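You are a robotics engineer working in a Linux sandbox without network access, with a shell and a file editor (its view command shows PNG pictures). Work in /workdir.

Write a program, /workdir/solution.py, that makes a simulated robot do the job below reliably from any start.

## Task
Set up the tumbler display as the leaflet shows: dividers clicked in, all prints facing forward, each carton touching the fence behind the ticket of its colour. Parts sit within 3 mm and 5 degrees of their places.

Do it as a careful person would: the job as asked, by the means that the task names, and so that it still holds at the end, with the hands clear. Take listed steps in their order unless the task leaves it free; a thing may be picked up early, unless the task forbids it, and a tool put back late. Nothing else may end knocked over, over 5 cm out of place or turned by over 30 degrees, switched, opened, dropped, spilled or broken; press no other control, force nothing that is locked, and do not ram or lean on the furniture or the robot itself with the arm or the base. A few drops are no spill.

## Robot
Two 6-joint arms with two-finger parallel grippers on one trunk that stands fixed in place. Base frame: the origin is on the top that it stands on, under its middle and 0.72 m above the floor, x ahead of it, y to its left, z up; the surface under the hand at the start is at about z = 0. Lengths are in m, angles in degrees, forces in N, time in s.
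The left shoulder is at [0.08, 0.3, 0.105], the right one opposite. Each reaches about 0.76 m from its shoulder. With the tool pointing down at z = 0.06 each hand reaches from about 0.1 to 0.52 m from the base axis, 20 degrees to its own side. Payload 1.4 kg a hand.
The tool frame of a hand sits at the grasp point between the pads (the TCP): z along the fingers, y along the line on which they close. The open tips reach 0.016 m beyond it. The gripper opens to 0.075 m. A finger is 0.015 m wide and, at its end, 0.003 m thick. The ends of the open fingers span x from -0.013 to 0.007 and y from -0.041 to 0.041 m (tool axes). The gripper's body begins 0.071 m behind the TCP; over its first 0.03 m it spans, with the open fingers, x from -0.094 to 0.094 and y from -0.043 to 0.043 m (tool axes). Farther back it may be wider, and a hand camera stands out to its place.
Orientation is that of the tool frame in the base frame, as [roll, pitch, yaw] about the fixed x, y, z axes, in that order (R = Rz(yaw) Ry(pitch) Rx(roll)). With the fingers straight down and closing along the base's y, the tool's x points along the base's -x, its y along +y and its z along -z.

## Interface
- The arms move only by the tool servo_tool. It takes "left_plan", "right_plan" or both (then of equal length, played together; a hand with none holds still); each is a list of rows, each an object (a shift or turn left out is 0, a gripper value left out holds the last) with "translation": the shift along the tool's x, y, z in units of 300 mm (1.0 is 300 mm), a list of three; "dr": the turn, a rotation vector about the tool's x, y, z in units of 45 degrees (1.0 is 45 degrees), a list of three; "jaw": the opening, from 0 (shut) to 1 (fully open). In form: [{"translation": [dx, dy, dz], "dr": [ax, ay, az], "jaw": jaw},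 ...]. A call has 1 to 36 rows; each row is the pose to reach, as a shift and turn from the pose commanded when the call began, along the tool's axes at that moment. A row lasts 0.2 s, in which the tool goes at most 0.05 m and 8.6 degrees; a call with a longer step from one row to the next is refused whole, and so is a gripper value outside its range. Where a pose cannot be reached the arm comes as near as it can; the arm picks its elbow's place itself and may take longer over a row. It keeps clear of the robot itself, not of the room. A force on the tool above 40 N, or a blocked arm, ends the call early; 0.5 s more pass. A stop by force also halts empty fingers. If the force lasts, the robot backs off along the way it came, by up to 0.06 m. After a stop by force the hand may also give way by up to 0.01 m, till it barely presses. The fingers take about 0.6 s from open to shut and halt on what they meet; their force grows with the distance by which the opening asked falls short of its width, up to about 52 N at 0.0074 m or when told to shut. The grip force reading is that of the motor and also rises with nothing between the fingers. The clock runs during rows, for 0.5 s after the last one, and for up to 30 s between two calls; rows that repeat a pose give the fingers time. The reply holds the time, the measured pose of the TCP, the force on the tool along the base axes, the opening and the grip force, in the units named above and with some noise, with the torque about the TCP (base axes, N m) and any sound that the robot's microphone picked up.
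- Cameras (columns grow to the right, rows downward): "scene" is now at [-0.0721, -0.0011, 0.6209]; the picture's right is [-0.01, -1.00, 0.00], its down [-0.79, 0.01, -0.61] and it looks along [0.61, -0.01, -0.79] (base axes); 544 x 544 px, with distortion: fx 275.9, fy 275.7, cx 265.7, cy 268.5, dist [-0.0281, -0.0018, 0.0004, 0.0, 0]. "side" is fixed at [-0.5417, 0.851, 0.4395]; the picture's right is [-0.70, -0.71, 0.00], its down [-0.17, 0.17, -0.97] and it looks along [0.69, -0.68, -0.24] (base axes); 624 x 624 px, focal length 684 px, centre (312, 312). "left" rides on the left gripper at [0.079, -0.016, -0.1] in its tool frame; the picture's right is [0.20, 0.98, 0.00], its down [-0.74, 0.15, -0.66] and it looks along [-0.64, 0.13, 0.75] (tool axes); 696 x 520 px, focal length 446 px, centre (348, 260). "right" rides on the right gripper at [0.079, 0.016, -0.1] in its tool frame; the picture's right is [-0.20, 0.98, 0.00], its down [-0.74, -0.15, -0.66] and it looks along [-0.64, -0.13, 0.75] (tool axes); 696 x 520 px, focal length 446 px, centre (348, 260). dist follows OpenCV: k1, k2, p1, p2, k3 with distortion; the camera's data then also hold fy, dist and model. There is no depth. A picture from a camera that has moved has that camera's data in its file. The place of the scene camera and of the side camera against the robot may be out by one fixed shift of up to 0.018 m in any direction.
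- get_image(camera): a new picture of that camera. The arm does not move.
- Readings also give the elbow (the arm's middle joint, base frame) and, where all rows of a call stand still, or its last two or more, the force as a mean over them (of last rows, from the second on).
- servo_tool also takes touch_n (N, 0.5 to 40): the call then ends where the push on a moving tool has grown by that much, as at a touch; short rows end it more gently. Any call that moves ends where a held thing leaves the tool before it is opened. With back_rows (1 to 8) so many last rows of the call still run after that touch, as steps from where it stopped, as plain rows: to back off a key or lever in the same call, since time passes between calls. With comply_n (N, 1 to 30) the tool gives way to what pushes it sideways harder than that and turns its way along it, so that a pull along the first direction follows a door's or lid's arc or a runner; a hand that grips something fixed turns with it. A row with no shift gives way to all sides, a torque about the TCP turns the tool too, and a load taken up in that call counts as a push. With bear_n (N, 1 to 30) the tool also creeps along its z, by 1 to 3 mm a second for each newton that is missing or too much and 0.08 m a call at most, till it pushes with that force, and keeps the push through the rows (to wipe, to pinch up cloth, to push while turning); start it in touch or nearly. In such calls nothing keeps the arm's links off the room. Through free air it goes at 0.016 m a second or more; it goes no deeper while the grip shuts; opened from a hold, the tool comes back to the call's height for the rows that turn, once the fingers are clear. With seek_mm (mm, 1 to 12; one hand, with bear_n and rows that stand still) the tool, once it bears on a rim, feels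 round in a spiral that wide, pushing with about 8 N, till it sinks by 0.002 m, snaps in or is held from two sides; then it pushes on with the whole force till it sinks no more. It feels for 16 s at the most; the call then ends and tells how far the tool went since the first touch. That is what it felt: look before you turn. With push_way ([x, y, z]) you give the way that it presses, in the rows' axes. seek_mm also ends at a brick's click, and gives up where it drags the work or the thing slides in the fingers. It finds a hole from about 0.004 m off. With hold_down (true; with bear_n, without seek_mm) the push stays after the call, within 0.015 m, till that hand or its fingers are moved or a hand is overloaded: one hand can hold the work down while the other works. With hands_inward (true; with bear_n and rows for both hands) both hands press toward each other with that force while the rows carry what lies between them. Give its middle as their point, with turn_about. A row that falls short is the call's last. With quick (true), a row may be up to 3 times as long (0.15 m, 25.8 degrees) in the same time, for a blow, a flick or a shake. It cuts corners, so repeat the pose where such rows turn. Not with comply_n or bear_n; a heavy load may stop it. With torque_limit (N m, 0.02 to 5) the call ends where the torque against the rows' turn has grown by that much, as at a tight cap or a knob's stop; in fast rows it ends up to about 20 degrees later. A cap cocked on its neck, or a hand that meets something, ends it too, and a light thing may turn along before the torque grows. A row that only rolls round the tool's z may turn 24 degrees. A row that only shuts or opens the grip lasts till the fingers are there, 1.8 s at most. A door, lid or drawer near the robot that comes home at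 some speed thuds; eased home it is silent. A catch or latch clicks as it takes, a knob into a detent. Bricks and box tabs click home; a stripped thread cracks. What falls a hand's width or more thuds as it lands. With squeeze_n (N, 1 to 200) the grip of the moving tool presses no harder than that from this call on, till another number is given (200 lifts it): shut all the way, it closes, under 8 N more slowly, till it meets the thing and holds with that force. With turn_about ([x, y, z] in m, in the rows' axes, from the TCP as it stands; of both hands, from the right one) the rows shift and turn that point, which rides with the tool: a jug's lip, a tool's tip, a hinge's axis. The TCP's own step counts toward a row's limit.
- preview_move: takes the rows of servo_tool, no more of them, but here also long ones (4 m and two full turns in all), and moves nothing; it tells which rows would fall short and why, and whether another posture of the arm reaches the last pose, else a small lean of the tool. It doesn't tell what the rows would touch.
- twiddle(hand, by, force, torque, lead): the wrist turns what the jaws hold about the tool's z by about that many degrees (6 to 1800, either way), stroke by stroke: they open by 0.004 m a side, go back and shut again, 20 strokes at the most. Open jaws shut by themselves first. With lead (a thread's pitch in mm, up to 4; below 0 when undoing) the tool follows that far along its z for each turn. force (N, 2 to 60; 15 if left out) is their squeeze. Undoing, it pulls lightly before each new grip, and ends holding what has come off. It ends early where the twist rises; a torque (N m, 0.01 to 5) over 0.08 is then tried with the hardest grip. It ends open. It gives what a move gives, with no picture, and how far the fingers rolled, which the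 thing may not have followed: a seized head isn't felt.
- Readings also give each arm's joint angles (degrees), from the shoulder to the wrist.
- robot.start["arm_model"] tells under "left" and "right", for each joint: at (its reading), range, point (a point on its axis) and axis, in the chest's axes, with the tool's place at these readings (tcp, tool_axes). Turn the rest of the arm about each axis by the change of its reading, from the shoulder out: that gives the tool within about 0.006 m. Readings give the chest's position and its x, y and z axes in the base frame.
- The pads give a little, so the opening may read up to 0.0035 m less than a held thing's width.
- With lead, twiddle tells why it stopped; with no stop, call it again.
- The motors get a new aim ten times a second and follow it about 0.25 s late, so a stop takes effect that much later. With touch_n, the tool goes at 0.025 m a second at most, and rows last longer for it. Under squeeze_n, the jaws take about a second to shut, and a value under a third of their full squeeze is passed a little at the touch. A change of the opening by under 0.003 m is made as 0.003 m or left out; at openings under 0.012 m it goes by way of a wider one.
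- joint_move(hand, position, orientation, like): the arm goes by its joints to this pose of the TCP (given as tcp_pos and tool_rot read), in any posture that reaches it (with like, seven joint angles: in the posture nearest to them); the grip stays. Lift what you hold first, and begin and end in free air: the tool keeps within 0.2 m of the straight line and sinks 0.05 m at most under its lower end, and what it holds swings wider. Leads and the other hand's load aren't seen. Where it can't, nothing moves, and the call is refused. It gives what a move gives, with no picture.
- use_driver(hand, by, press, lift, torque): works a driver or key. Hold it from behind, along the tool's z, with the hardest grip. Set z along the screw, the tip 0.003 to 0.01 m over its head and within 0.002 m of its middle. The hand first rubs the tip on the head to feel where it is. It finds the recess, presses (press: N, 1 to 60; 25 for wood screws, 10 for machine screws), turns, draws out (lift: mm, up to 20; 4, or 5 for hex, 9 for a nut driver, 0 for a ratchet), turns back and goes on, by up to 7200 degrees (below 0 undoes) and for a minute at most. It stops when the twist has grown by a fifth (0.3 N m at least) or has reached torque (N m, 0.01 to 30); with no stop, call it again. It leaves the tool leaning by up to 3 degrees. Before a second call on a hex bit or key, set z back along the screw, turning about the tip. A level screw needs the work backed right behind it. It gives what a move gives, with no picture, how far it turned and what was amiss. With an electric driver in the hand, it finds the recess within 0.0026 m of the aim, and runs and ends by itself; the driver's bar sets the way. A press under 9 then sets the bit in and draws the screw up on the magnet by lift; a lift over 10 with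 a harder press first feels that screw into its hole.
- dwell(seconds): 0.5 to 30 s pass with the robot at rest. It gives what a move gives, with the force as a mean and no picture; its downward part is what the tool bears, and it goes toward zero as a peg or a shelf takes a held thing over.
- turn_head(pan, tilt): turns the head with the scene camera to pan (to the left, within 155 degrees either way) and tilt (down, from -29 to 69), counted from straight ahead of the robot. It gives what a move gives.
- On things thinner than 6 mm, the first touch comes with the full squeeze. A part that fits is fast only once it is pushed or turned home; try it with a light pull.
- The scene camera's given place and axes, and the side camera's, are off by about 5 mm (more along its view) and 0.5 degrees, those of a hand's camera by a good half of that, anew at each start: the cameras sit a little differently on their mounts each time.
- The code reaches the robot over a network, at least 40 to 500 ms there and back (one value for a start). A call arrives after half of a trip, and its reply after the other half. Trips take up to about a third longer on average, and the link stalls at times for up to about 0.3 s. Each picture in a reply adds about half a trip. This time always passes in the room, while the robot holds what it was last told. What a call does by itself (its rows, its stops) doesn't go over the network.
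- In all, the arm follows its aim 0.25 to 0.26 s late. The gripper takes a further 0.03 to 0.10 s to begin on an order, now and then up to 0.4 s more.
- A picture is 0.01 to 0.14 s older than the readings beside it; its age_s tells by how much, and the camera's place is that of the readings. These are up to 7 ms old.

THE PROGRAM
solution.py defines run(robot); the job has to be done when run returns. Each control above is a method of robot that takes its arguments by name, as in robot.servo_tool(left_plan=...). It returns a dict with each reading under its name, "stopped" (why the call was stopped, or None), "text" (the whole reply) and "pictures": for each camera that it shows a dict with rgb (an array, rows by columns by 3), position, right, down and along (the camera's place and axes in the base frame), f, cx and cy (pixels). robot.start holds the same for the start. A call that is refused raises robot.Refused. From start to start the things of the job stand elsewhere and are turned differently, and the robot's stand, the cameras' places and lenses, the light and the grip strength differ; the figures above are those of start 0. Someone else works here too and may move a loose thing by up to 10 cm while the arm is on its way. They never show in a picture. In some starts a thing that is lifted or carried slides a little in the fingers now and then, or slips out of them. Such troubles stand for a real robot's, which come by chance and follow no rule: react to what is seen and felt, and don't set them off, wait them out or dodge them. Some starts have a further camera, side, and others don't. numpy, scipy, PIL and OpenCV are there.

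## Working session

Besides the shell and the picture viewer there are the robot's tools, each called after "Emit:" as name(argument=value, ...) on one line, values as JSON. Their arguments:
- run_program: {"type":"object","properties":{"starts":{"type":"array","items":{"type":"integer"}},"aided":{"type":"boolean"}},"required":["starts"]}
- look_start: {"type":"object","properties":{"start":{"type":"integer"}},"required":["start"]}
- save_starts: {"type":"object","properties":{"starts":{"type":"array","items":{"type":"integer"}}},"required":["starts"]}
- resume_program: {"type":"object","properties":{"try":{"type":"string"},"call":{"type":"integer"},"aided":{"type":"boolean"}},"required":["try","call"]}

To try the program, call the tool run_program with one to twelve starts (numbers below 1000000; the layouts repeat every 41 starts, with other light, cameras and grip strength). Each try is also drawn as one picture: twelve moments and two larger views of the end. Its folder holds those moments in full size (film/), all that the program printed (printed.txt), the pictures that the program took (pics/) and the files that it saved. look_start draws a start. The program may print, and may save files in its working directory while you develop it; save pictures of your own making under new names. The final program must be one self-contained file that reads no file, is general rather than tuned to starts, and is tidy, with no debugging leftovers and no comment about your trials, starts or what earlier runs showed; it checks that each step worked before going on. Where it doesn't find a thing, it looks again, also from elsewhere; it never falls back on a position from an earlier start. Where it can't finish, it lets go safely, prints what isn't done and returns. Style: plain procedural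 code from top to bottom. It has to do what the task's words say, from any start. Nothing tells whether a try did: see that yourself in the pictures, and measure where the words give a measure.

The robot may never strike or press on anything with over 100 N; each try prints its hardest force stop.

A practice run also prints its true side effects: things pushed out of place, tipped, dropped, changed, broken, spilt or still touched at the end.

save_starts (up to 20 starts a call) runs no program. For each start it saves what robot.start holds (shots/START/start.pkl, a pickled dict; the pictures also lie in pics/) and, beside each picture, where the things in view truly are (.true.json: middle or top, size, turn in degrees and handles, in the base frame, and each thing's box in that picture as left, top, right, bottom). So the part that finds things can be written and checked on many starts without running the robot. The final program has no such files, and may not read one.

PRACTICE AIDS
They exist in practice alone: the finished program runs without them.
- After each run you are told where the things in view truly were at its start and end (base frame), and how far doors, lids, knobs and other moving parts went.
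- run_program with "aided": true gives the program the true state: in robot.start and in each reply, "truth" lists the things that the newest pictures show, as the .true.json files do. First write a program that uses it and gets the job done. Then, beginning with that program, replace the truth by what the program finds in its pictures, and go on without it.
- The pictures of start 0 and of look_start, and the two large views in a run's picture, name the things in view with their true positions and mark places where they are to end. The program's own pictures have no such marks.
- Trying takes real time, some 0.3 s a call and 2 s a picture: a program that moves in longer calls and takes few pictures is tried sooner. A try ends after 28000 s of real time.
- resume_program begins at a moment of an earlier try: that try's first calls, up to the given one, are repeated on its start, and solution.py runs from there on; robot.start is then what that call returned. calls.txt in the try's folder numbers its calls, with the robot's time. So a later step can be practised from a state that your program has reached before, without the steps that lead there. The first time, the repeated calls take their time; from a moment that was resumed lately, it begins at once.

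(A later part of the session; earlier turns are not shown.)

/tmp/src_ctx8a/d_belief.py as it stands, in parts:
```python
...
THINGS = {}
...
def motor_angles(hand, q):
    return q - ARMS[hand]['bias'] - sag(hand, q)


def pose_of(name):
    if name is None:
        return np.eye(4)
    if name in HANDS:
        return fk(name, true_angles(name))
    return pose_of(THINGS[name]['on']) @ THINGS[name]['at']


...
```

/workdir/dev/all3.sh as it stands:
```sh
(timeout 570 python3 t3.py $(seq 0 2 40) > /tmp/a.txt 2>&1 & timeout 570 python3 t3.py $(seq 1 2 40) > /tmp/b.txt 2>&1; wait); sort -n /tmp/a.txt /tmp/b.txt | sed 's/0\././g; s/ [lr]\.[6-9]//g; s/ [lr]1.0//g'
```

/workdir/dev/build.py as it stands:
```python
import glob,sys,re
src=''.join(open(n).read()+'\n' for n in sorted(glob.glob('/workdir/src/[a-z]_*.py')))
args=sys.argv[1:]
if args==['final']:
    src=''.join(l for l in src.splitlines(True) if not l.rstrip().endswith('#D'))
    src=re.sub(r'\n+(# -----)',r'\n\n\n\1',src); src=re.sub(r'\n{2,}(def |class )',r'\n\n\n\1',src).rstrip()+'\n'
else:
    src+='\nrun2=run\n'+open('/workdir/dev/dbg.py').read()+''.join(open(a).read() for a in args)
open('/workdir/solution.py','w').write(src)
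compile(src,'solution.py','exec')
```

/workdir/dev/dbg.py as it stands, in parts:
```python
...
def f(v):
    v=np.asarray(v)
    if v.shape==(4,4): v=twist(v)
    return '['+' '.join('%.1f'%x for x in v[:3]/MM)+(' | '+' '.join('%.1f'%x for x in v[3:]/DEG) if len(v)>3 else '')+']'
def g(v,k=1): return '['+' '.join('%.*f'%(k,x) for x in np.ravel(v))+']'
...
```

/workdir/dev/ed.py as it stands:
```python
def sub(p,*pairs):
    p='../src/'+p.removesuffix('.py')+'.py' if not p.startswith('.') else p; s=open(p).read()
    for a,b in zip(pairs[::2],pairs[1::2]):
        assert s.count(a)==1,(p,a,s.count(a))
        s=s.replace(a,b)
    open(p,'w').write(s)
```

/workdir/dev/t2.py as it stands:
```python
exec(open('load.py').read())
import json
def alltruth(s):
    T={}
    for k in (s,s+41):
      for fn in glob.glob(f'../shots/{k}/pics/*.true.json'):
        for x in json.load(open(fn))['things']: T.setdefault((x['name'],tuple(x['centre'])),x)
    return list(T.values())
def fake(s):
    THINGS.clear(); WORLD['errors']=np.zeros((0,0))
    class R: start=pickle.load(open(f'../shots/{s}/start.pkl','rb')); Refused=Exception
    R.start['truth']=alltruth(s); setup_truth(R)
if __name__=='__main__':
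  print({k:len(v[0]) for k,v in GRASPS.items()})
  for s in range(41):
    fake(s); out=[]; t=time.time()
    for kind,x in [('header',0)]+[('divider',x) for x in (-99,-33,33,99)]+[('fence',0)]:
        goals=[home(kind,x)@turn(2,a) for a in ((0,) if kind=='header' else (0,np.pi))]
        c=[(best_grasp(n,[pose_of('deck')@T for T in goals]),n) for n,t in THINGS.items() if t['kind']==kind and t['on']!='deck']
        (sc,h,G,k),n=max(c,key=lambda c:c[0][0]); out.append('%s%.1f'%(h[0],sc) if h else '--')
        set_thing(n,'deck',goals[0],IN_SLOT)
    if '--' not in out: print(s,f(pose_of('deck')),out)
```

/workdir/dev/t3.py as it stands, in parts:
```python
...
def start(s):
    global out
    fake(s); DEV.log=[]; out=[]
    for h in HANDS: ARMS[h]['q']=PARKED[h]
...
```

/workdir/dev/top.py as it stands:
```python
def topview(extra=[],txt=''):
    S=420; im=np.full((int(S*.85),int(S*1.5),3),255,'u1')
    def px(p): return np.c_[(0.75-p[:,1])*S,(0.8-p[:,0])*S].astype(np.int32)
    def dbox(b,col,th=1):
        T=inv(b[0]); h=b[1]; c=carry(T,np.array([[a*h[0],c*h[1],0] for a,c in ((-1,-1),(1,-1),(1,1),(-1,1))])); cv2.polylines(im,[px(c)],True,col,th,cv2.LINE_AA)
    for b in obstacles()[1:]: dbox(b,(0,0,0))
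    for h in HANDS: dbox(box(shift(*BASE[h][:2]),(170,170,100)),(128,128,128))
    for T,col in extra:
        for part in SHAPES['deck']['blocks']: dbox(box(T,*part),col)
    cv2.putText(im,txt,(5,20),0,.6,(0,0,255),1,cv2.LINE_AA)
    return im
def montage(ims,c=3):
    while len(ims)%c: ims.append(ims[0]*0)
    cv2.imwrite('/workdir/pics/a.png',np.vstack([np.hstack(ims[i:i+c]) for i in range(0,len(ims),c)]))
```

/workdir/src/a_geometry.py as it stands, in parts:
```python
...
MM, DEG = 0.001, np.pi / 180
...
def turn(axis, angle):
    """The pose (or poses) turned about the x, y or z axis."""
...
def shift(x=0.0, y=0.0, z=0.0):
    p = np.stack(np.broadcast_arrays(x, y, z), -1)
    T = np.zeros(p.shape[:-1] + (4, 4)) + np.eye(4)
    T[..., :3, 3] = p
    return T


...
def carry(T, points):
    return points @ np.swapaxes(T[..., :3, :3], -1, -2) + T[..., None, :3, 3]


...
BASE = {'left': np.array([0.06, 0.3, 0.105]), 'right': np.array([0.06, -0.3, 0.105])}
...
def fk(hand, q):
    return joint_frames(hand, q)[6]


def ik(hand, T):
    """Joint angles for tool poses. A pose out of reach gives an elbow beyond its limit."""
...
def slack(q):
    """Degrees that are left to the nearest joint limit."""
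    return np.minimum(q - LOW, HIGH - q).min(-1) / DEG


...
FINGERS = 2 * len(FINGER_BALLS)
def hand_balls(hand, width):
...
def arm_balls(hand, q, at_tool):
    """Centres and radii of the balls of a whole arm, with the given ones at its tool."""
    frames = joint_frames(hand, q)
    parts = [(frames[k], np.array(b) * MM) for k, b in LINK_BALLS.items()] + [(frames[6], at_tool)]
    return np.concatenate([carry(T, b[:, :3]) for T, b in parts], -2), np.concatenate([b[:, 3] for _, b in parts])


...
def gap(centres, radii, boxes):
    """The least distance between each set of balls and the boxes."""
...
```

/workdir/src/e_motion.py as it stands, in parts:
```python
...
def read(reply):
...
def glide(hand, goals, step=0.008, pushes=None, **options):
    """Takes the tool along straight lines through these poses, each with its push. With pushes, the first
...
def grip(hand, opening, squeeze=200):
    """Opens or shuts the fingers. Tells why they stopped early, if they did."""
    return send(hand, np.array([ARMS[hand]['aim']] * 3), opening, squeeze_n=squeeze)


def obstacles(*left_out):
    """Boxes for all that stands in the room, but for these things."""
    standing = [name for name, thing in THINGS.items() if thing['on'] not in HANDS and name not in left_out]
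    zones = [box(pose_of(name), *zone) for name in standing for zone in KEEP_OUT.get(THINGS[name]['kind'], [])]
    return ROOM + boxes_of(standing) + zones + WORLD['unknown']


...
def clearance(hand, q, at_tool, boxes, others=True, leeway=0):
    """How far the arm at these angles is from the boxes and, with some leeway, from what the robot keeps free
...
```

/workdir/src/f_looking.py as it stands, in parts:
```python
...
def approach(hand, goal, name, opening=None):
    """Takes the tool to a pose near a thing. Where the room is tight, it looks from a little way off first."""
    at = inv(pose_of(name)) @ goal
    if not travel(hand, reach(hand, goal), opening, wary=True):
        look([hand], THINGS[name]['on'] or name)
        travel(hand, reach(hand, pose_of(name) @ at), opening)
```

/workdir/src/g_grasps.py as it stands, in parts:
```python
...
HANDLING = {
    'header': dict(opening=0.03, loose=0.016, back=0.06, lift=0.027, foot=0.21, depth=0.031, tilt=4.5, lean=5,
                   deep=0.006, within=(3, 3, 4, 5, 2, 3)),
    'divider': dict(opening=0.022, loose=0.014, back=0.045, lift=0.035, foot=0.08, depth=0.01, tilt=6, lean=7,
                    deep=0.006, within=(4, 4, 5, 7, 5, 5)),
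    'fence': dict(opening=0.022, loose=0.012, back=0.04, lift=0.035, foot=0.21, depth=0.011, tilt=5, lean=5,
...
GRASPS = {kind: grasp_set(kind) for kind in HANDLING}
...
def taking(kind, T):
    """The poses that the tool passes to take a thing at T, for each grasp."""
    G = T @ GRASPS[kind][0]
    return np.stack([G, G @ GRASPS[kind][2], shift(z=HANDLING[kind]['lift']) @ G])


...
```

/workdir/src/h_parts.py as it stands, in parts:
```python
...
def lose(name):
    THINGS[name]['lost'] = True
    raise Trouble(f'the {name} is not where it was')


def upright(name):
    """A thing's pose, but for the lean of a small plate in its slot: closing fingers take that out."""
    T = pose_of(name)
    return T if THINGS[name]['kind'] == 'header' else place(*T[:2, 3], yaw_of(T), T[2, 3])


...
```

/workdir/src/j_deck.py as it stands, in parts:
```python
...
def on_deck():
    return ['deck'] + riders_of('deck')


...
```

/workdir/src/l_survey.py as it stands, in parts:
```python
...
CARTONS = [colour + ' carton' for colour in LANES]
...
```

```bash
cd /workdir; cat src/f_looking.py src/d_belief.py
```

```text
# ---------------------------------------------------------------- looking at things

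# How squarely a camera is to look at a thing's front or back, from and to.
ANYHOW, FACE_ON, EDGE_ON = (0, 1), (0.47, 1), (0, 0.4)


def look(eyes, *names):
    """Looks for these things with these cameras, the best view of each first; gives those that were found."""
    views, found = [take_view(eye) for eye in eyes], set()
    for name in names:
        for view in sorted(views, key=lambda view: blur(view, pose_of(view['camera']), name, boxes_of(THINGS))):
            if locate(view, name):
                found.add(name)
                if 'votes' in THINGS[name]:
                    read_print(view, name)
    return found


def blur(view, camera, name, boxes, balls=None):
    """About how many mm a thing's pose stays in doubt after a picture from a camera at this pose.
    Across a carton's lane, where it can't be felt, the doubt counts more."""
    here, model = pose_of(name), THINGS[name]['shape']
    T = inv(camera) @ here
    some = {key: model[key][::1 + len(model['points']) // 300] for key in ('points', 'ways')}
    k, uv, normals = in_sight(view, some, T, [(to_box @ here, half) for to_box, half in boxes])
    points = carry(T, some['points'][k])
    if balls is not None:
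        centres, rays = carry(inv(camera), balls[0]), points / norm(points, axis=1)[:, None]
        along = np.clip(rays @ centres.T, 0, norm(points, axis=1)[:, None])
        free = (norm(along[..., None] * rays[:, None] - centres, axis=-1) > balls[1] + 0.005).all(1)
        points, normals = points[free], normals[free]
    a = np.c_[normals, -(normals * points[:, :2]).sum(1) / points[:, 2]] * view['K'][0, 0] / points[:, 2:] * MM
    J = np.c_[a, np.cross(points - T[:3, 3], a) / 0.06]
    doubts = inv(J.T @ J / (1 + len(J) / 150) + np.eye(6) / 100)
    across = T[:3, 0] @ doubts[:3, :3] @ T[:3, 0] * (name in CARTONS)
    return (np.trace(doubts) + 12 * across) ** 0.5 + 0.2 * len(some['points']) / (len(J) + 5)


def viewpoint(hand, names, facing, others=True):
    """How good the best safe view of these things is for a hand's camera (less is better), and the joint angles
    for it. The other arm counts as it stands, or as parked."""
    target = carry(pose_of(names[0]), THINGS[names[0]]['shape']['points']).mean(0)[None]
    q = RANDOM.uniform(LOW + 10 * DEG, HIGH - 10 * DEG, (100000, 6))
    q[:, 0] = np.arctan2(*(target[0] - BASE[hand])[1::-1]) + RANDOM.uniform(-1, 1, len(q))
    q[:, 3] = np.clip(RANDOM.uniform(90, 210, len(q)) * DEG - q[:, 1] - q[:, 2], LOW[3] + 0.15, HIGH[3] - 0.15)
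    cameras = fk(hand, q) @ camera_mount(hand)
    x, y, z = carry(inv(cameras), target)[:, 0].T
    square = np.abs((cameras[:, :3, 3] - target) @ pose_of(names[0])[:3, 1]) / norm([x, y, z], axis=0)
    q = q[(square >= facing[0]) & (square <= facing[1]) & (np.abs(x) < 0.45 * z) & (np.abs(y + 0.2 * z) < 0.3 * z)
          & (z > 0.16) & (z < 0.55)][:4000]
    rest = true_angles(other(hand)) if others else PARKED[other(hand)]
    room = clearance(hand, q, hand_balls(hand, OPENING), obstacles() + boxes_of(riders_of(other(hand))), others)
    room *= gap(*arm_balls(hand, q, hand_balls(hand, OPENING)), arm_boxes(other(hand), rest)) > 0.06
    q = q[room > max(0.012, min(0.04, 0.7 * room.max(initial=0)))][:200 if others else 80]
    view = {'K': ARMS[hand]['K'], 'free': np.pad(np.full((480, 656), 9.0), 20)}
    mask_fingers(view, camera_mount(hand), OPENING)
    balls = arm_balls(other(hand), rest, hand_balls(other(hand), ARMS[other(hand)]['width']))
    boxes = [b for b in boxes_of(THINGS) if gap(target[None], 0, [b]) < 0.2]
    costs = [sum(blur(view, camera, name, boxes, balls) for name in names) for camera in fk(hand, q) @ camera_mount(hand)]
    costs += 0.15 * norm(q - true_angles(hand), axis=1)
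    DEV.say('    watch', hand, names, len(q), g(np.sort(costs)[:3], 2))  #D
    return (costs.min(), q[costs.argmin()]) if len(q) else (np.inf, None)


def best_eyes(name, facing):
    """The hands, the one first whose camera sees a part and its base better; one that is at work is preferred."""
    return sorted(HANDS, key=lambda hand: viewpoint(hand, (name, THINGS[name]['on']), facing, False)[0] * (1 + 0.3 * parked(hand)))


def watch(hand, *names, facing=ANYHOW):
    """Takes a hand to where its camera has a good view of these things. Tells whether there is such a place."""
    _, q = viewpoint(hand, names, facing)
    if q is not None:
        travel(hand, q, OPENING)
    return q is not None


def approach(hand, goal, name, opening=None):
    """Takes the tool to a pose near a thing. Where the room is tight, it looks from a little way off first."""
    at = inv(pose_of(name)) @ goal
    if not travel(hand, reach(hand, goal), opening, wary=True):
        look([hand], THINGS[name]['on'] or name)
        travel(hand, reach(hand, pose_of(name) @ at), opening)

# ---------------------------------------------------------------- what is known of the room
# A Kalman filter holds the errors of the arms' joints and the poses of the cameras and the things.
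# Each thing rides on another ('on'): on the table (None), a rack, the deck or a hand.

THINGS = {}
ARMS = {}
WORLD = {'robot': None, 'errors': np.zeros((0, 0)), 'unknown': [], 'stuck': []}
JOINT_ERRORS = np.array([0.8, 0.7, 1.2, 1.6, 1.4, 2.6]) * DEG
JOINT_DRIFT = np.array([0.2, 0.2, 0.25, 0.35, 0.35, 0.35]) * DEG
TOOL_DRIFT = 3.5 * MM
# Usual doubts, in mm along and degrees about the three axes.
IN_HAND = (1.0, 0.3, 1.0, 0.3, 1.0, 0.3)
SLID = (8, 0.3, 10, 0.5, 7, 0.5)
ON_TABLE = (2, 2, 0, 0, 0, 1.5)
IN_SLOT = (0.5, 0.5, 0.5, 2.5, 0.5, 0.3)
# Mass (kg) and its middle for the links, by the frame that they ride in; how far each joint bends for a N m.
MASSES = {1: (1.5, (0, 0, 0.13)), 2: (1.0, (-0.02, 0, 0.13)), 3: (0.45, (-0.04, 0, 0.04)), 5: (0.9, (0, 0, 0.05))}
FLEX = np.array([0.05, 0.06, 0.2, 0.3, 0.5, 0.5]) * DEG


def new_slot():
    WORLD['errors'] = np.pad(WORLD['errors'], (0, 6))
    return slice(len(WORLD['errors']) - 6, len(WORLD['errors']))


def doubt(name, sizes):
    """Adds to the uncertainty of a thing: mm along and degrees about its own axes."""
    slot = THINGS[name]['slot']
    WORLD['errors'][slot, slot] += np.diag((np.array(sizes) * np.repeat([MM, DEG], 3)) ** 2)


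def set_thing(name, on, at, sizes, **more):
    """Puts a thing at a pose on another, with this uncertainty."""
    if name not in THINGS:
        THINGS[name] = {'slot': new_slot(), 'shape': None, 'kind': None}
    THINGS[name].update(on=on, at=at, **more)
    WORLD['errors'][THINGS[name]['slot']] = WORLD['errors'][:, THINGS[name]['slot']] = 0
    doubt(name, sizes)


def displace(name, v, sizes):
    """Allows for a thing having been moved by about v, along and about its own axes."""
    THINGS[name]['at'] = THINGS[name]['at'] @ nudge(v)
    doubt(name, sizes)


def sag(hand, q):
    """How far the joints bend, unseen by their motors, under the arm's weight."""
    frames, J = joint_frames(hand, q), jacobian(hand, q)
    torque = np.zeros(np.shape(q))
    for k, (mass, middle) in MASSES.items():
        lever = carry(frames[k], np.array([middle])) - frames[6][..., None, :3, 3]
        rise = J[..., 2, :] + J[..., 3, :] * lever[..., 1] - J[..., 4, :] * lever[..., 0]
        torque -= 9.81 * mass * rise * (np.arange(6) <= k)
    return FLEX * torque


def true_angles(hand):
    return ARMS[hand]['q'] + ARMS[hand]['bias'] + sag(hand, ARMS[hand]['q'])


def motor_angles(hand, q):
    return q - ARMS[hand]['bias'] - sag(hand, q)


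def pose_of(name):
    if name is None:
        return np.eye(4)
    if name in HANDS:
        return fk(name, true_angles(name))
    return pose_of(THINGS[name]['on']) @ THINGS[name]['at']


def outward(T):
    """Turns small shifts and turns in the frame T into those of the outer frame."""
    R = T[:3, :3]
    return np.block([[R, np.cross(T[:3, 3], R.T).T], [np.zeros((3, 3)), R]])


def errors_of(name):
    """How each error in the filter shifts and turns a thing, in the base frame."""
    if name is None:
        return np.zeros((6, len(WORLD['errors'])))
    if name in HANDS:
        A = errors_of(None)
        A[:, ARMS[name]['slot']] = outward(shift(*pose_of(name)[:3, 3])) @ jacobian(name, true_angles(name))
        return A
    A = errors_of(THINGS[name]['on'])
    A[:, THINGS[name]['slot']] = outward(pose_of(name))
    return A


def boxes_of(names):
    return [box(pose_of(name), *part) for name in names if THINGS[name]['shape']
            for part in THINGS[name]['shape']['blocks']]


def riders_of(name):
    return [part for part, thing in THINGS.items() if thing['on'] == name and thing['kind']]


def slid(name, sizes):
    """Allows for a held part having moved between the pads, by mm and degrees along the tool's axes."""
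    A, slot = outward(inv(THINGS[name]['at'])), THINGS[name]['slot']
    WORLD['errors'][slot, slot] += A @ np.diag((np.array(sizes) * np.repeat([MM, DEG], 3)) ** 2) @ A.T


def locate(view, name, widely=True):
    """Looks for a thing in a view, near where it should be, and learns from it. Tells whether it is there.
    A held part counts as having slid if it fits clearly better that way."""
    camera, here = view['camera'], pose_of(name)
    T = inv(pose_of(camera)) @ here
    A = outward(inv(here)) @ (errors_of(name) - errors_of(camera))
    boxes = [(to_box @ here, half) for to_box, half in boxes_of(THINGS)]
    model = joined([(THINGS[name]['shape'], np.eye(4))]
                   + [(THINGS[part]['shape'], THINGS[part]['at']) for part in riders_of(name) if name != 'deck'])
    fits = []
    for sliding in (False, True):
        P = WORLD['errors'].copy()
        spread = np.linalg.cholesky(A @ P @ A.T + np.diag(np.repeat([0.05 * MM, 0.03 * DEG], 3) ** 2))
        z, info, share, seen = fit(view, model, T, spread, boxes) if widely else refine(view, model, T, spread, np.zeros(6), boxes)
        fits.append((share - (0.003 + 0.35 / (seen + 8)) * z @ z - sliding * (0.04 + 7 / (seen + 1)), P, spread, z, info, share, seen))
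        if sliding or THINGS[name]['on'] not in HANDS or not THINGS[name]['kind'] or fits[0][0] > 0.88:
            break
        slid(name, SLID)
    _, P, spread, z, info, share, seen = max(fits, key=lambda f: f[0])
    found = (share - 0.45) * seen ** 0.5 >= 1.6 and seen >= 18 and z @ z < 40
    WORLD['errors'] = fits[0][1]
    DEV.located(view, name + '~' * (P is not fits[0][1]), model, T, T @ nudge(spread @ z), boxes, share, seen, z, found)  #D
    if found:
        gain = P @ A.T @ inv(spread).T
        for _ in range(2):
            left = twist(inv(T) @ (T @ nudge(spread @ z))) - twist(inv(T) @ inv(pose_of(camera)) @ pose_of(name))
            change = gain @ np.linalg.solve(spread, left)
            for thing in THINGS.values():
                thing['at'] = thing['at'] @ nudge(change[thing['slot']])
            for arm in ARMS.values():
                arm['bias'] = arm['bias'] + change[arm['slot']]
        WORLD['errors'] = P - gain @ (np.eye(6) - inv(info)) @ gain.T
    return found


def take_view(eye):
    """A picture from the scene camera or from a hand's. The joints' errors drift as an arm moves."""
    view = make_view(WORLD['robot'].get_image(camera=eye)['pictures'][eye])
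    view['camera'], view['bare'] = eye + ' camera', view['free'].copy()
    if eye in HANDS:
        ARMS[eye]['q'] = angles_near(eye, view['T'] @ inv(camera_mount(eye)), ARMS[eye]['q'])
        mask_fingers(view, THINGS[view['camera']]['at'], ARMS[eye]['width'])
    else:
        THINGS['head']['at'] = view['T']
    for hand, arm in ARMS.items():
        moved = norm(arm['q'] - arm['seen']) / DEG
        J = jacobian(hand, arm['q'])
        spread = np.c_[np.diag(JOINT_DRIFT), np.linalg.solve(J.T @ J + 1e-4 * np.eye(6), J[:3].T) * TOOL_DRIFT * min(1, moved / 30)]
        WORLD['errors'][arm['slot'], arm['slot']] += spread @ spread.T * (0.15 * (moved > 0.2) + min(1, moved / 30))
        arm['seen'] = arm['q']
        if hand != eye:
            centres, radii = arm_balls(hand, true_angles(hand), hand_balls(hand, arm['width']))
            mask_balls(view, carry(inv(pose_of(view['camera'])), centres), radii)
    return view
```

```bash
cd /workdir/dev; cat exp3.py; cat an42.py; ls ../runs 2>/dev/null | tail -5; ls /workdir
```

```text
def run2(robot):
    begin(robot)
    for hand in HANDS:
        drive(hand, way_up(hand), 0.025, 7)
    h='right'; T1=place(.12,-.318,-90*DEG,.005); out=[]
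    for opening in (.004,.012,.02):
      grip(h,opening)
      for a in (0,15,30,45):
        for lean in (0,5,10,20):
          for x in (0,20):
            ds=np.arange(36,-15,-2)
            P=np.array([shift(d*MM)@T1@shift(x*MM,0,.034)@turn(0,-lean*DEG)@turn(1,a*DEG)@turn(1,np.pi) for d in ds])
            q=ik(h,P); pre=ik(h,shift(.05,-.05,.03)@P[0])
            way=np.vstack([np.linspace(ARMS[h]['aim'],pre,8)[1:],np.linspace(pre,q[0],4)[1:-1],q])
            steps=[twist(inv(fk(h,ARMS[h]['aim']))@T) for T in fk(h,way)]
            rows=[{'translation':list(v[:3]/.3),'dr':list(v[3:]/(45*DEG)),'jaw':opening/.075} for v in steps]
            try: t=robot.preview_move(right_plan=rows)['text']
            except Exception as e: t='ERR '+str(e)
            out.append((opening,a,lean,x,ds,q,t))
    pickle.dump(out,open('probe.pkl','wb'))
exec(open('t3.py').read().split("if __name__=='__main__':\n  for")[0])
def detail(h,name,kind,opening,n=8):
    P=taking(kind,pose_of(name)); e=ease(h,P,opening,obstacles(name)); q=ik(h,P); b=hand_balls(h,opening)
    for k in np.argsort(-e)[:n]:
        G=GRASPS[kind][0][k]
        print('   ',g(G[[0,2],3]/MM,0),'dir',g(G[:3,2],2),'camside %.0f'%np.sign(G[1,1]),'e %.2f'%e[k],'q',g(q[0,k]/DEG,0),'slack',g(slack(q[:,k]),0),'room',g(gap(*arm_balls(h,q[:,k],b[FINGERS:]),obstacles(name))/MM,0),'self',g(clearance(h,q[:,k],b[FINGERS:],[],False)/MM,0),g(clearance(h,q[:,k],b[:FINGERS],[],False)/MM,0))
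if __name__=='__main__':
  for s in (0,5):
    start(s); print(s); detail('left','header','header',.03,7 if s else 3)
  start(16)
  for n in CARTONS: del THINGS[n]
  for n in ('ticket 2','ticket 3'): del THINGS[n]
  for h in HANDS: print(16,h); detail(h,'ticket 1','ticket',.02,6)
036_start275
036_start276
036_start277
037_start16
038_start16
dev
pics
runs
shots
solution.py
src
src_bak11
start0
tab.py
```

View /workdir/shots/16/pics/000_scene.png

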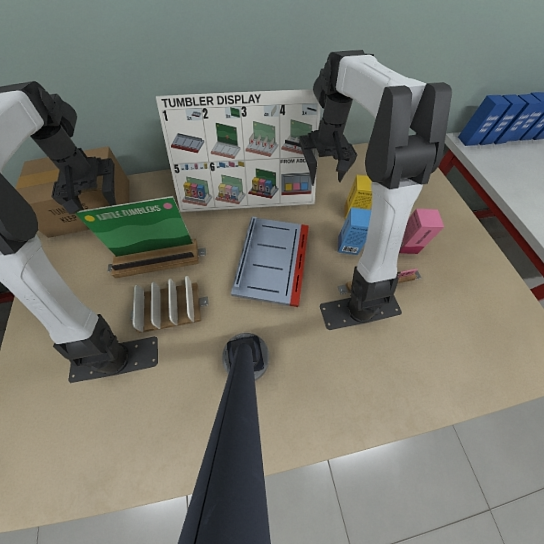

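```bash
cd /workdir/dev; cat > an47.py <<'E'
exec(open('t3.py').read().split("if __name__=='__main__':\n  for")[0])
start(16); h='left'
for n in CARTONS+['ticket 2','ticket 3']: del THINGS[n]
print(f(pose_of('ticket 1')))
S=[(x,z,a,fc) for x in (-24,-12,0,12,24) for z in (32,) for a in range(-90,91,10) for fc in (0,1)]
P=np.array([shift(x*MM,0,z*MM)@turn(1,a*DEG)@turn(2,fc*np.pi)@turn(1,np.pi) for x,z,a,fc in S])
T=pose_of('ticket 1')@P; TT=np.stack([T,shift(z=.012)@T]); q=ik(h,TT); sl=slack(q)
b=hand_balls(h,.008)
c,r=arm_balls(h,q,b); tool=c[...,-len(b):,:]; foot=tool-BASE['right']; foot[...,2]=np.maximum(foot[...,2],0); d=norm(foot,axis=-1)-b[:,3]
room=gap(c,r,obstacles('ticket 1'))
sc=np.where(sl.min(0)>0,d.min(-1).min(0),-9)
for k in np.argsort(-sc)[:16]: print(S[k],'slack',g(sl[:,k],0),'base fing %.0f body %.0f'%(d[0,k,:FINGERS].min()/MM,d[0,k,FINGERS:].min()/MM),'room',g(room[:,k]/MM,0),g(q[0,k]/DEG,0))
E
python3 an47.py; python3 - <<'E'
import pickle,numpy as np,glob
fn=glob.glob('/workdir/runs/038_start16/**/probe.pkl',recursive=True); print(fn)
o=pickle.load(open(fn[0],'rb'))
for x in o[:3]+o[20:22]: print(x[:4],x[6][:600])
E
```

```text
[120.0 -318.0 5.0 | 0.0 0.0 -90.0]
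(-24, 32, -90, 0) slack [20 22] base fing 49 body 72 room [-72 -60] [-82 47 112 -68 8 -0]
(-24, 32, -80, 0) slack [38 40] base fing 49 body 61 room [-51 -39] [-82 41 109 -50 8 1]
(-24, 32, -70, 0) slack [58 60] base fing 46 body 51 room [-28 -16] [-82 39 102 -30 7 3]
(-12, 32, -90, 0) slack [22 24] base fing 45 body 61 room [-72 -60] [-82 48 108 -66 8 -0]
(-12, 32, -80, 0) slack [40 42] base fing 43 body 51 room [-51 -39] [-82 43 105 -48 7 1]
(0, 32, -90, 0) slack [24 26] base fing 41 body 50 room [-72 -60] [-82 50 105 -64 8 -0]
(-24, 32, -60, 0) slack [65 65] base fing 40 body 42 room [-18 -9] [-83 39 91 -10 6 4]
(-12, 32, -70, 0) slack [60 62] base fing 40 body 42 room [-28 -16] [-83 41 98 -28 7 3]
(0, 32, -80, 0) slack [42 44] base fing 39 body 41 room [-51 -39] [-83 45 101 -46 7 1]
(12, 32, -90, 0) slack [26 28] base fing 36 body 39 room [-72 -60] [-83 51 101 -62 7 -0]
(-24, 32, -50, 0) slack [55 54] base fing 34 body 33 room [3 6] [-83 43 77 10 5 4]
(-12, 32, -60, 0) slack [65 64] base fing 34 body 33 room [-7 -3] [-83 42 87 -9 6 4]
(0, 32, -70, 0) slack [61 63] base fing 34 body 33 room [-28 -16] [-83 43 94 -27 7 2]
(12, 32, -80, 0) slack [44 46] base fing 34 body 32 room [-51 -39] [-83 47 97 -44 7 1]
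(24, 32, -90, 0) slack [28 30] base fing 32 body 29 room [-72 -60] [-83 53 97 -60 7 -0]
(-24, 32, -40, 0) slack [35 33] base fing 32 body 25 room [0 1] [-83 51 57 32 4 5]
['/workdir/runs/038_start16/probe.pkl']
(0.004, 0, 0, 0) right hand would fall short: row 10, 11, 12, 13, 14, 15, 16, 17, 18, 19, 20, 21, 22, 23, 24, 25, 26, 27, 28, 29, 30, 31, 32, 33, 34, 35 (row 10: the arm would meet the robot's body; short by 0.014 m and 0.0 degrees; no clear posture reaches the last pose from here)
(0.004, 0, 0, 20) right hand would fall short: row 10, 11, 12, 13, 14, 15, 16, 17, 18, 19, 20, 21, 22, 23, 24, 25, 26, 27, 28, 29, 30, 31, 32, 33, 34, 35 (row 10: the arm would meet the robot's body; short by 0.004 m and 0.0 degrees; no clear posture reaches the last pose from here)
(0.004, 0, 5, 0) right hand would fall short: row 10, 11, 12, 13, 14, 15, 16, 17, 18, 19, 20, 21, 22, 23, 24, 25, 26, 27, 28, 29, 30, 31, 32, 33, 34, 35 (row 10: the arm would meet the robot's body; short by 0.007 m and 0.0 degrees; no clear posture reaches the last pose from here)
(0.004, 30, 10, 0) right hand would fall short: row 25, 26, 27, 28, 29, 30, 31, 32, 33, 34, 35 (row 25: the arm would meet the robot's body; short by 0.004 m and 0.0 degrees; no clear posture reaches the last pose from here)
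(0.004, 30, 10, 20) right hand would fall short: row 31, 32, 33, 34, 35 (row 31: the arm would meet the robot's body; short by 0.004 m and 0.0 degrees; no clear posture reaches the last pose from here)
```

```bash
cd /workdir/dev; python3 - <<'E'
from ed import sub
sub('g_grasps', """        spots = [(x, z - 6 * abs(np.sin(a * DEG)) * (kind != 'deck'), a) for x in xs for a in tilts]
""", """        spots = [(x, z - 6 * abs(np.sin(a * DEG)) * (kind != 'deck'), a) for x in xs for a in tilts]
        spots += [(k * 24, 35, k * a) for k in (-1, 1) for a in (30, 35, 40) if kind == 'ticket']
""",
"""    aside = (kind == 'header') & (np.abs(poses[:, 0, 3]) > 0.078)
    away[aside] = poses[aside, 0, :3] * np.sign(poses[aside, :1, 3]) * 0.055
    return poses[free], np.repeat(dislike, len(faces))[free], shift(*away[free].T)
""", """    aside = np.abs(poses[:, 0, 3]) > {'header': 0.078, 'ticket': 0.02}.get(kind, 1)
    away[aside] = poses[aside, 0, :3] * np.sign(poses[aside, :1, 3]) * (HANDLING[kind]['back'] - 0.005)
    dislike = np.repeat(dislike, len(faces)) + 0.55 * aside * (kind == 'ticket')
    return poses[free], dislike[free], shift(*away[free].T)
""",
"""    The deck is held by its ridge.\"\"\"""", """    The deck is held by its ridge. The hand comes to the header's sides and to a ticket's corners from aside.\"\"\"""",
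"def ease(hand, poses, opening, boxes, press=0):", "def ease(hand, poses, opening, boxes, press=0, leeway=0):",
"body = clearance(hand, q[:, some], balls[FINGERS:], boxes, False) / 0.015", "body = clearance(hand, q[:, some], balls[FINGERS:], boxes, False, leeway) / 0.015",
'''def grasp_scores(name, sources, places):''', '''def off_base(hand, tools, opening):
    """How far the fingers at these poses, as the motors read them, are from what the robot keeps free round its base."""
    balls = hand_balls(hand, opening)[:FINGERS]
    centres = carry(fk(hand, motor_angles(hand, ik(hand, tools))), balls[:, :3]) - BASE[hand]
    return (norm(centres[..., :2], axis=-1) - balls[:, 3]).min(-1) - 0.061


def ease_to_take(hand, kind, T, boxes):
    """How easily a hand takes a thing at T, for each grasp. For a ticket, it may come close to the arm's own base."""
    poses = taking(kind, T)
    if kind != 'ticket':
        return ease(hand, poses, HANDLING[kind]['opening'], boxes)
    room = off_base(hand, poses[0], NARROW) + 0.008 * (np.abs(GRASPS[kind][0][:, 0, 3]) > 0.02)
    return np.minimum(ease(hand, poses, HANDLING[kind]['opening'], boxes, leeway=0.008), room / 0.02)


def grasp_scores(name, sources, places):''',
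"np.minimum(ease(hand, taking(kind, sources[:, None]), how['opening'], boxes),", "np.minimum(ease_to_take(hand, kind, sources[:, None], boxes),",
"""
PRESS = {'divider': 26}
""", """PRESS = {'divider': 26}
NARROW = 0.009
""")
sub('j_deck', "ease(hand, taking(kind, pose_of(name)), how['opening'], obstacles(name, *gone, *on_deck()) + display)", "ease_to_take(hand, kind, pose_of(name), obstacles(name, *gone, *on_deck()) + display)")
sub('h_parts', '''def close_on(hand, name, chosen, thickness):''', '''def spare_base(hand, goal, opening):
    """Shifts a pose of the tool along the pads, by as little as keeps the fingers off the arm's own base."""
    along = np.cross(goal[:3, 1], (0, 0, 1))
    goals = shift(*np.outer(along * np.sign(along @ (goal[:3, 3] - BASE[hand])), np.arange(11) * MM)) @ goal
    return goals[np.minimum(off_base(hand, goals, opening), 0.001).argmax()]


def close_on(hand, name, chosen, thickness):''',
"""    approach(hand, upright(name) @ grasp @ away, name, HANDLING[kind]['opening'])
""", """    opening = HANDLING[kind]['opening']
    if kind == 'ticket' and off_base(hand, upright(name) @ grasp, opening) < 0.003:
        opening = NARROW
    approach(hand, upright(name) @ grasp @ away, name, opening)
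""",
"""        if glide(hand, [upright(name) @ grasp @ shift(*away[:3, 3] * k) for k in (ahead + 0.4, ahead)]):
""", """        goals = [upright(name) @ grasp @ shift(*away[:3, 3] * k) for k in (ahead + 0.4, ahead)]
        if glide(hand, [spare_base(hand, goal, opening) for goal in goals]):
""",
"""        grip(hand, HANDLING[kind]['opening'])
        lose(name)""", """        grip(hand, opening)
        lose(name)""")
E
python3 build.py; V=1 python3 t3.py 6 16 | grep -v 'candid\|deck ease' | tail -40
```

```text
PLAN fence 0 0.6430133164673191 left [-66.0 0.0 32.4 | 0.0 165.0 0.0]
DONE fence [0.0 0.0 0.0 | 0.0 0.0 -0.0]
PLAN yellow carton -66 0.6556360480836874 right [0.0 0.0 105.4 | -178.5 0.0 23.5]
DONE yellow carton [0.0 -0.0 0.0 | 0.0 0.0 0.0]
PLAN pink carton 0 0.71875 left [0.0 0.0 102.2 | -161.4 0.0 79.6]
DONE pink carton [0.0 0.0 0.0 | 0.0 0.0 0.0]
PLAN blue carton 66 0.2393825164269289 right [0.0 0.0 107.0 | -180.0 0.0 0.0]
DONE blue carton [0.0 0.0 0.0 | 0.0 0.0 0.0]
PLAN ticket 2 -66 0.5075039176547921 right [0.0 0.0 36.2 | -0.0 -172.5 -0.0]
DONE ticket 2 [0.0 -0.0 0.0 | 0.0 0.0 0.0]
PLAN ticket 3 0 0.4908260271200613 right [6.0 0.0 35.4 | -0.0 -165.0 -0.0]
DONE ticket 3 [-0.0 0.0 0.0 | 0.0 0.0 0.0]
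PLAN ticket 1 66 -0.041784638558002296 right [24.0 0.0 35.0 | -0.0 -150.0 -0.0]
DONE ticket 1 [0.0 0.0 0.0 | 0.0 0.0 0.0]
6 [rd 4/4 300 -102 -99] r0.9 l0.9 l0.9 l0.8 [rh 12/12 280 -202 141] l0.4 l0.6 r0.7 t l0.7 r0.2 F1.0 r0.5 r0.5 [rh 2/2 320 -202 151] r-0.0 F1.0 6s
PLAN header 0 0.7305059293852343 right [0.0 0.0 160.0 | -161.4 0.0 79.6]
DONE header [-0.0 0.0 0.0 | 0.0 0.0 0.0]
PLAN divider 1 -99 0.9020125946188872 left [0.0 0.0 35.0 | 0.0 150.0 0.0]
DONE divider 1 [0.0 0.0 0.0 | 0.0 0.0 -0.0]
PLAN divider 2 -33 0.9020125946188872 left [0.0 0.0 35.0 | 0.0 150.0 0.0]
DONE divider 2 [0.0 0.0 0.0 | 0.0 0.0 -0.0]
PLAN divider 3 33 0.8254973127388698 left [0.0 0.0 35.0 | 0.0 150.0 0.0]
DONE divider 3 [0.0 0.0 0.0 | 0.0 0.0 -0.0]
PLAN divider 4 99 0.4337109718455784 left [0.0 0.0 35.0 | -0.0 -150.0 -0.0]
DONE divider 4 [0.0 0.0 0.0 | 0.0 0.0 -0.0]
PLAN fence 0 0.7418093639318794 left [-66.0 0.0 33.2 | 0.0 172.5 0.0]
DONE fence [-0.0 0.0 0.0 | 0.0 0.0 0.0]
PLAN yellow carton -66 0.589230744175914 right [0.0 0.0 106.2 | -179.6 0.0 11.8]
DONE yellow carton [-0.0 0.0 0.0 | 0.0 0.0 0.0]
PLAN pink carton 0 0.8632144576889231 right [0.0 0.0 104.0 | -173.9 0.0 46.6]
DONE pink carton [-0.0 0.0 0.0 | 0.0 0.0 0.0]
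PLAN blue carton 66 0.45276066742991816 right [0.0 0.0 106.2 | -179.6 0.0 11.8]
DONE blue carton [0.0 0.0 0.0 | 0.0 0.0 0.0]
PLAN ticket 2 -66 0.7552362623571138 right [0.0 0.0 36.2 | -0.0 -172.5 -0.0]
DONE ticket 2 [0.0 -0.0 0.0 | 0.0 0.0 -0.0]
PLAN ticket 3 0 0.9311003840031373 right [0.0 0.0 37.0 | 0.0 180.0 0.0]
DONE ticket 3 [0.0 -0.0 0.0 | 0.0 0.0 -0.0]
PLAN ticket 1 66 -0.041784638558002296 right [24.0 0.0 35.0 | -0.0 -150.0 -0.0]
DONE ticket 1 [0.0 -0.0 0.0 | 0.0 0.0 -0.0]
16 [ld 7/7 304 -94 -92] r0.7 l0.9 l0.9 l0.8 l0.4 l0.7 r0.6 t r0.9 r0.5 F1.0 [lh 4/4 244 -114 -52] r0.8 r0.9 r-0.0 F1.0 7s
```

```bash
cd /workdir/dev; bash all3.sh
```

```text
0 [rd 4/4 359 11 -138] t t t F1.0 F1.0 9s
1 [rd 6/6 375 -111 -101] r.5 l.3 t t F1.0 r.5 F1.0 8s
2 t [rd 10/10 325 -318 -85] r.5 r.5 t r.5 [rh 3/3 305 -298 -55] t t t F1.0 F1.0 15s
3 [rd 11/11 271 -136 166] r.5 r.5 t r.4 F1.0 [rh 12/13 271 -156 -74] [lh 1/1 271 -176 -64] F1.0 9s
4 [rd 1/1 254 -107 173] r.5 t r.4 F1.0 [rh 16/17 234 -127 -27] F1.0 11s
5 [ld 17/17 387 81 -149] l.3 t t t F1.0 r.4 F1.0 11s
6 [rd 4/4 300 -102 -99] [rh 12/12 280 -202 141] l.4 t r.2 F1.0 r.5 r.5 [rh 2/2 320 -202 151] r-.0 F1.0 12s
7 [ld 4/4 322 31 -138] t t F1.0 F1.0 11s
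8 [rd 7/7 365 12 -130] t t t F1.0 F1.0 10s
9 [ld 10/10 263 16 -105] t t F1.0 F.9 9s
10 [ld 12/12 293 -2 -107] t t t F1.0 F1.0 11s
11 [rd 7/7 384 -169 6] r.5 t F1.0 F.9 7s
12 [ld 11/17 241 143 -120] [ld 6/6 281 163 -60] r.2 l.5 [lh 3/3 261 123 -90] t t t F1.0 F1.0 17s
13 [rd 3/3 366 6 -141] t t t t F1.0 F1.0 11s
14 [rd 8/8 317 -149 -7] t t t F1.0 F1.0 12s
15 [rd 4/4 362 -193 -1] t r.4 t t F1.0 F.4 12s
16 [ld 7/7 304 -94 -92] l.4 t r.5 F1.0 [lh 4/4 244 -114 -52] r-.0 F1.0 11s
17 [rd 5/5 305 -250 -141] t t F1.0 [rh 5/6 305 -250 -91] r.5 F1.0 13s
18 t [rd 4/4 314 -258 -89] r.5 r.5 [lh 8/9 274 -158 -9] t t t F1.0 r.5 F1.0 21s
19 [rd 10/10 290 -246 -176] r.5 t r.4 F1.0 [rh 9/9 310 -266 -86] F1.0 12s
20 [ld 11/11 236 -87 -119] t t F1.0 F1.0 8s
21 [ld 3/3 275 10 -117] t t r.5 F1.0 F1.0 10s
22 [rd 12/14 359 -205 -62] [rd 2/2 359 -185 -42] t r.4 F1.0 F1.0 16s
23 [ld 9/9 308 3 -106] t t t F1.0 F1.0 9s
24 [rd 16/16 287 -133 164] r.5 r.5 r.4 F1.0 [rh 12/13 307 -233 -86] r.5 F1.0 7s
25 [rd 9/9 383 -157 6] r.4 t F1.0 F.9 10s
26 [ld 15/15 349 5 -134] t F1.0 F1.0 7s
27 [ld 13/13 351 21 -133] t t t F1.0 F1.0 10s
28 t t t F1.0 r.4 [rh 2/2 347 16 -140] F1.0 7s
29 [ld 13/13 363 8 -133] r.5 t F1.0 F1.0 5s
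30 [rd 10/10 249 -81 -115] t t r.5 F1.0 F1.0 8s
31 [ld 11/11 358 -6 -120] t t F1.0 F1.0 8s
32 [rd 9/11 357 -226 -73] [rd 2/2 397 -206 -53] l.5 t t r.4 [lh 6/6 297 -206 -33] t F1.0 F1.0 14s
33 [ld 4/4 303 -3 -104] r.5 t t t F1.0 F1.0 9s
34 [rd 9/15 284 -245 116] [rd 6/6 304 -265 176] r.5 t F1.0 [rh 9/9 324 -285 -94] F1.0 17s
35 [rd 8/8 374 -16 -117] t t F1.0 F1.0 8s
36 [ld 10/10 347 0 -129] t t t r.5 F1.0 F1.0 6s
37 [rd 6/7 363 -242 -85] [rd 14/14 323 -282 135] [rh 4/13 363 -242 95] [rh 9/9 363 -242 5] r.5 t t r.5 t F1.0 F.9 20s
38 [ld 13/13 357 -18 -110] t t t F1.0 F1.0 6s
39 [rd 7/7 352 -139 -3] l.5 l.5 t t F1.0 F.9 9s
40 [rd 13/13 362 -169 -26] l.5 t t t F1.0 F1.0 8s
```

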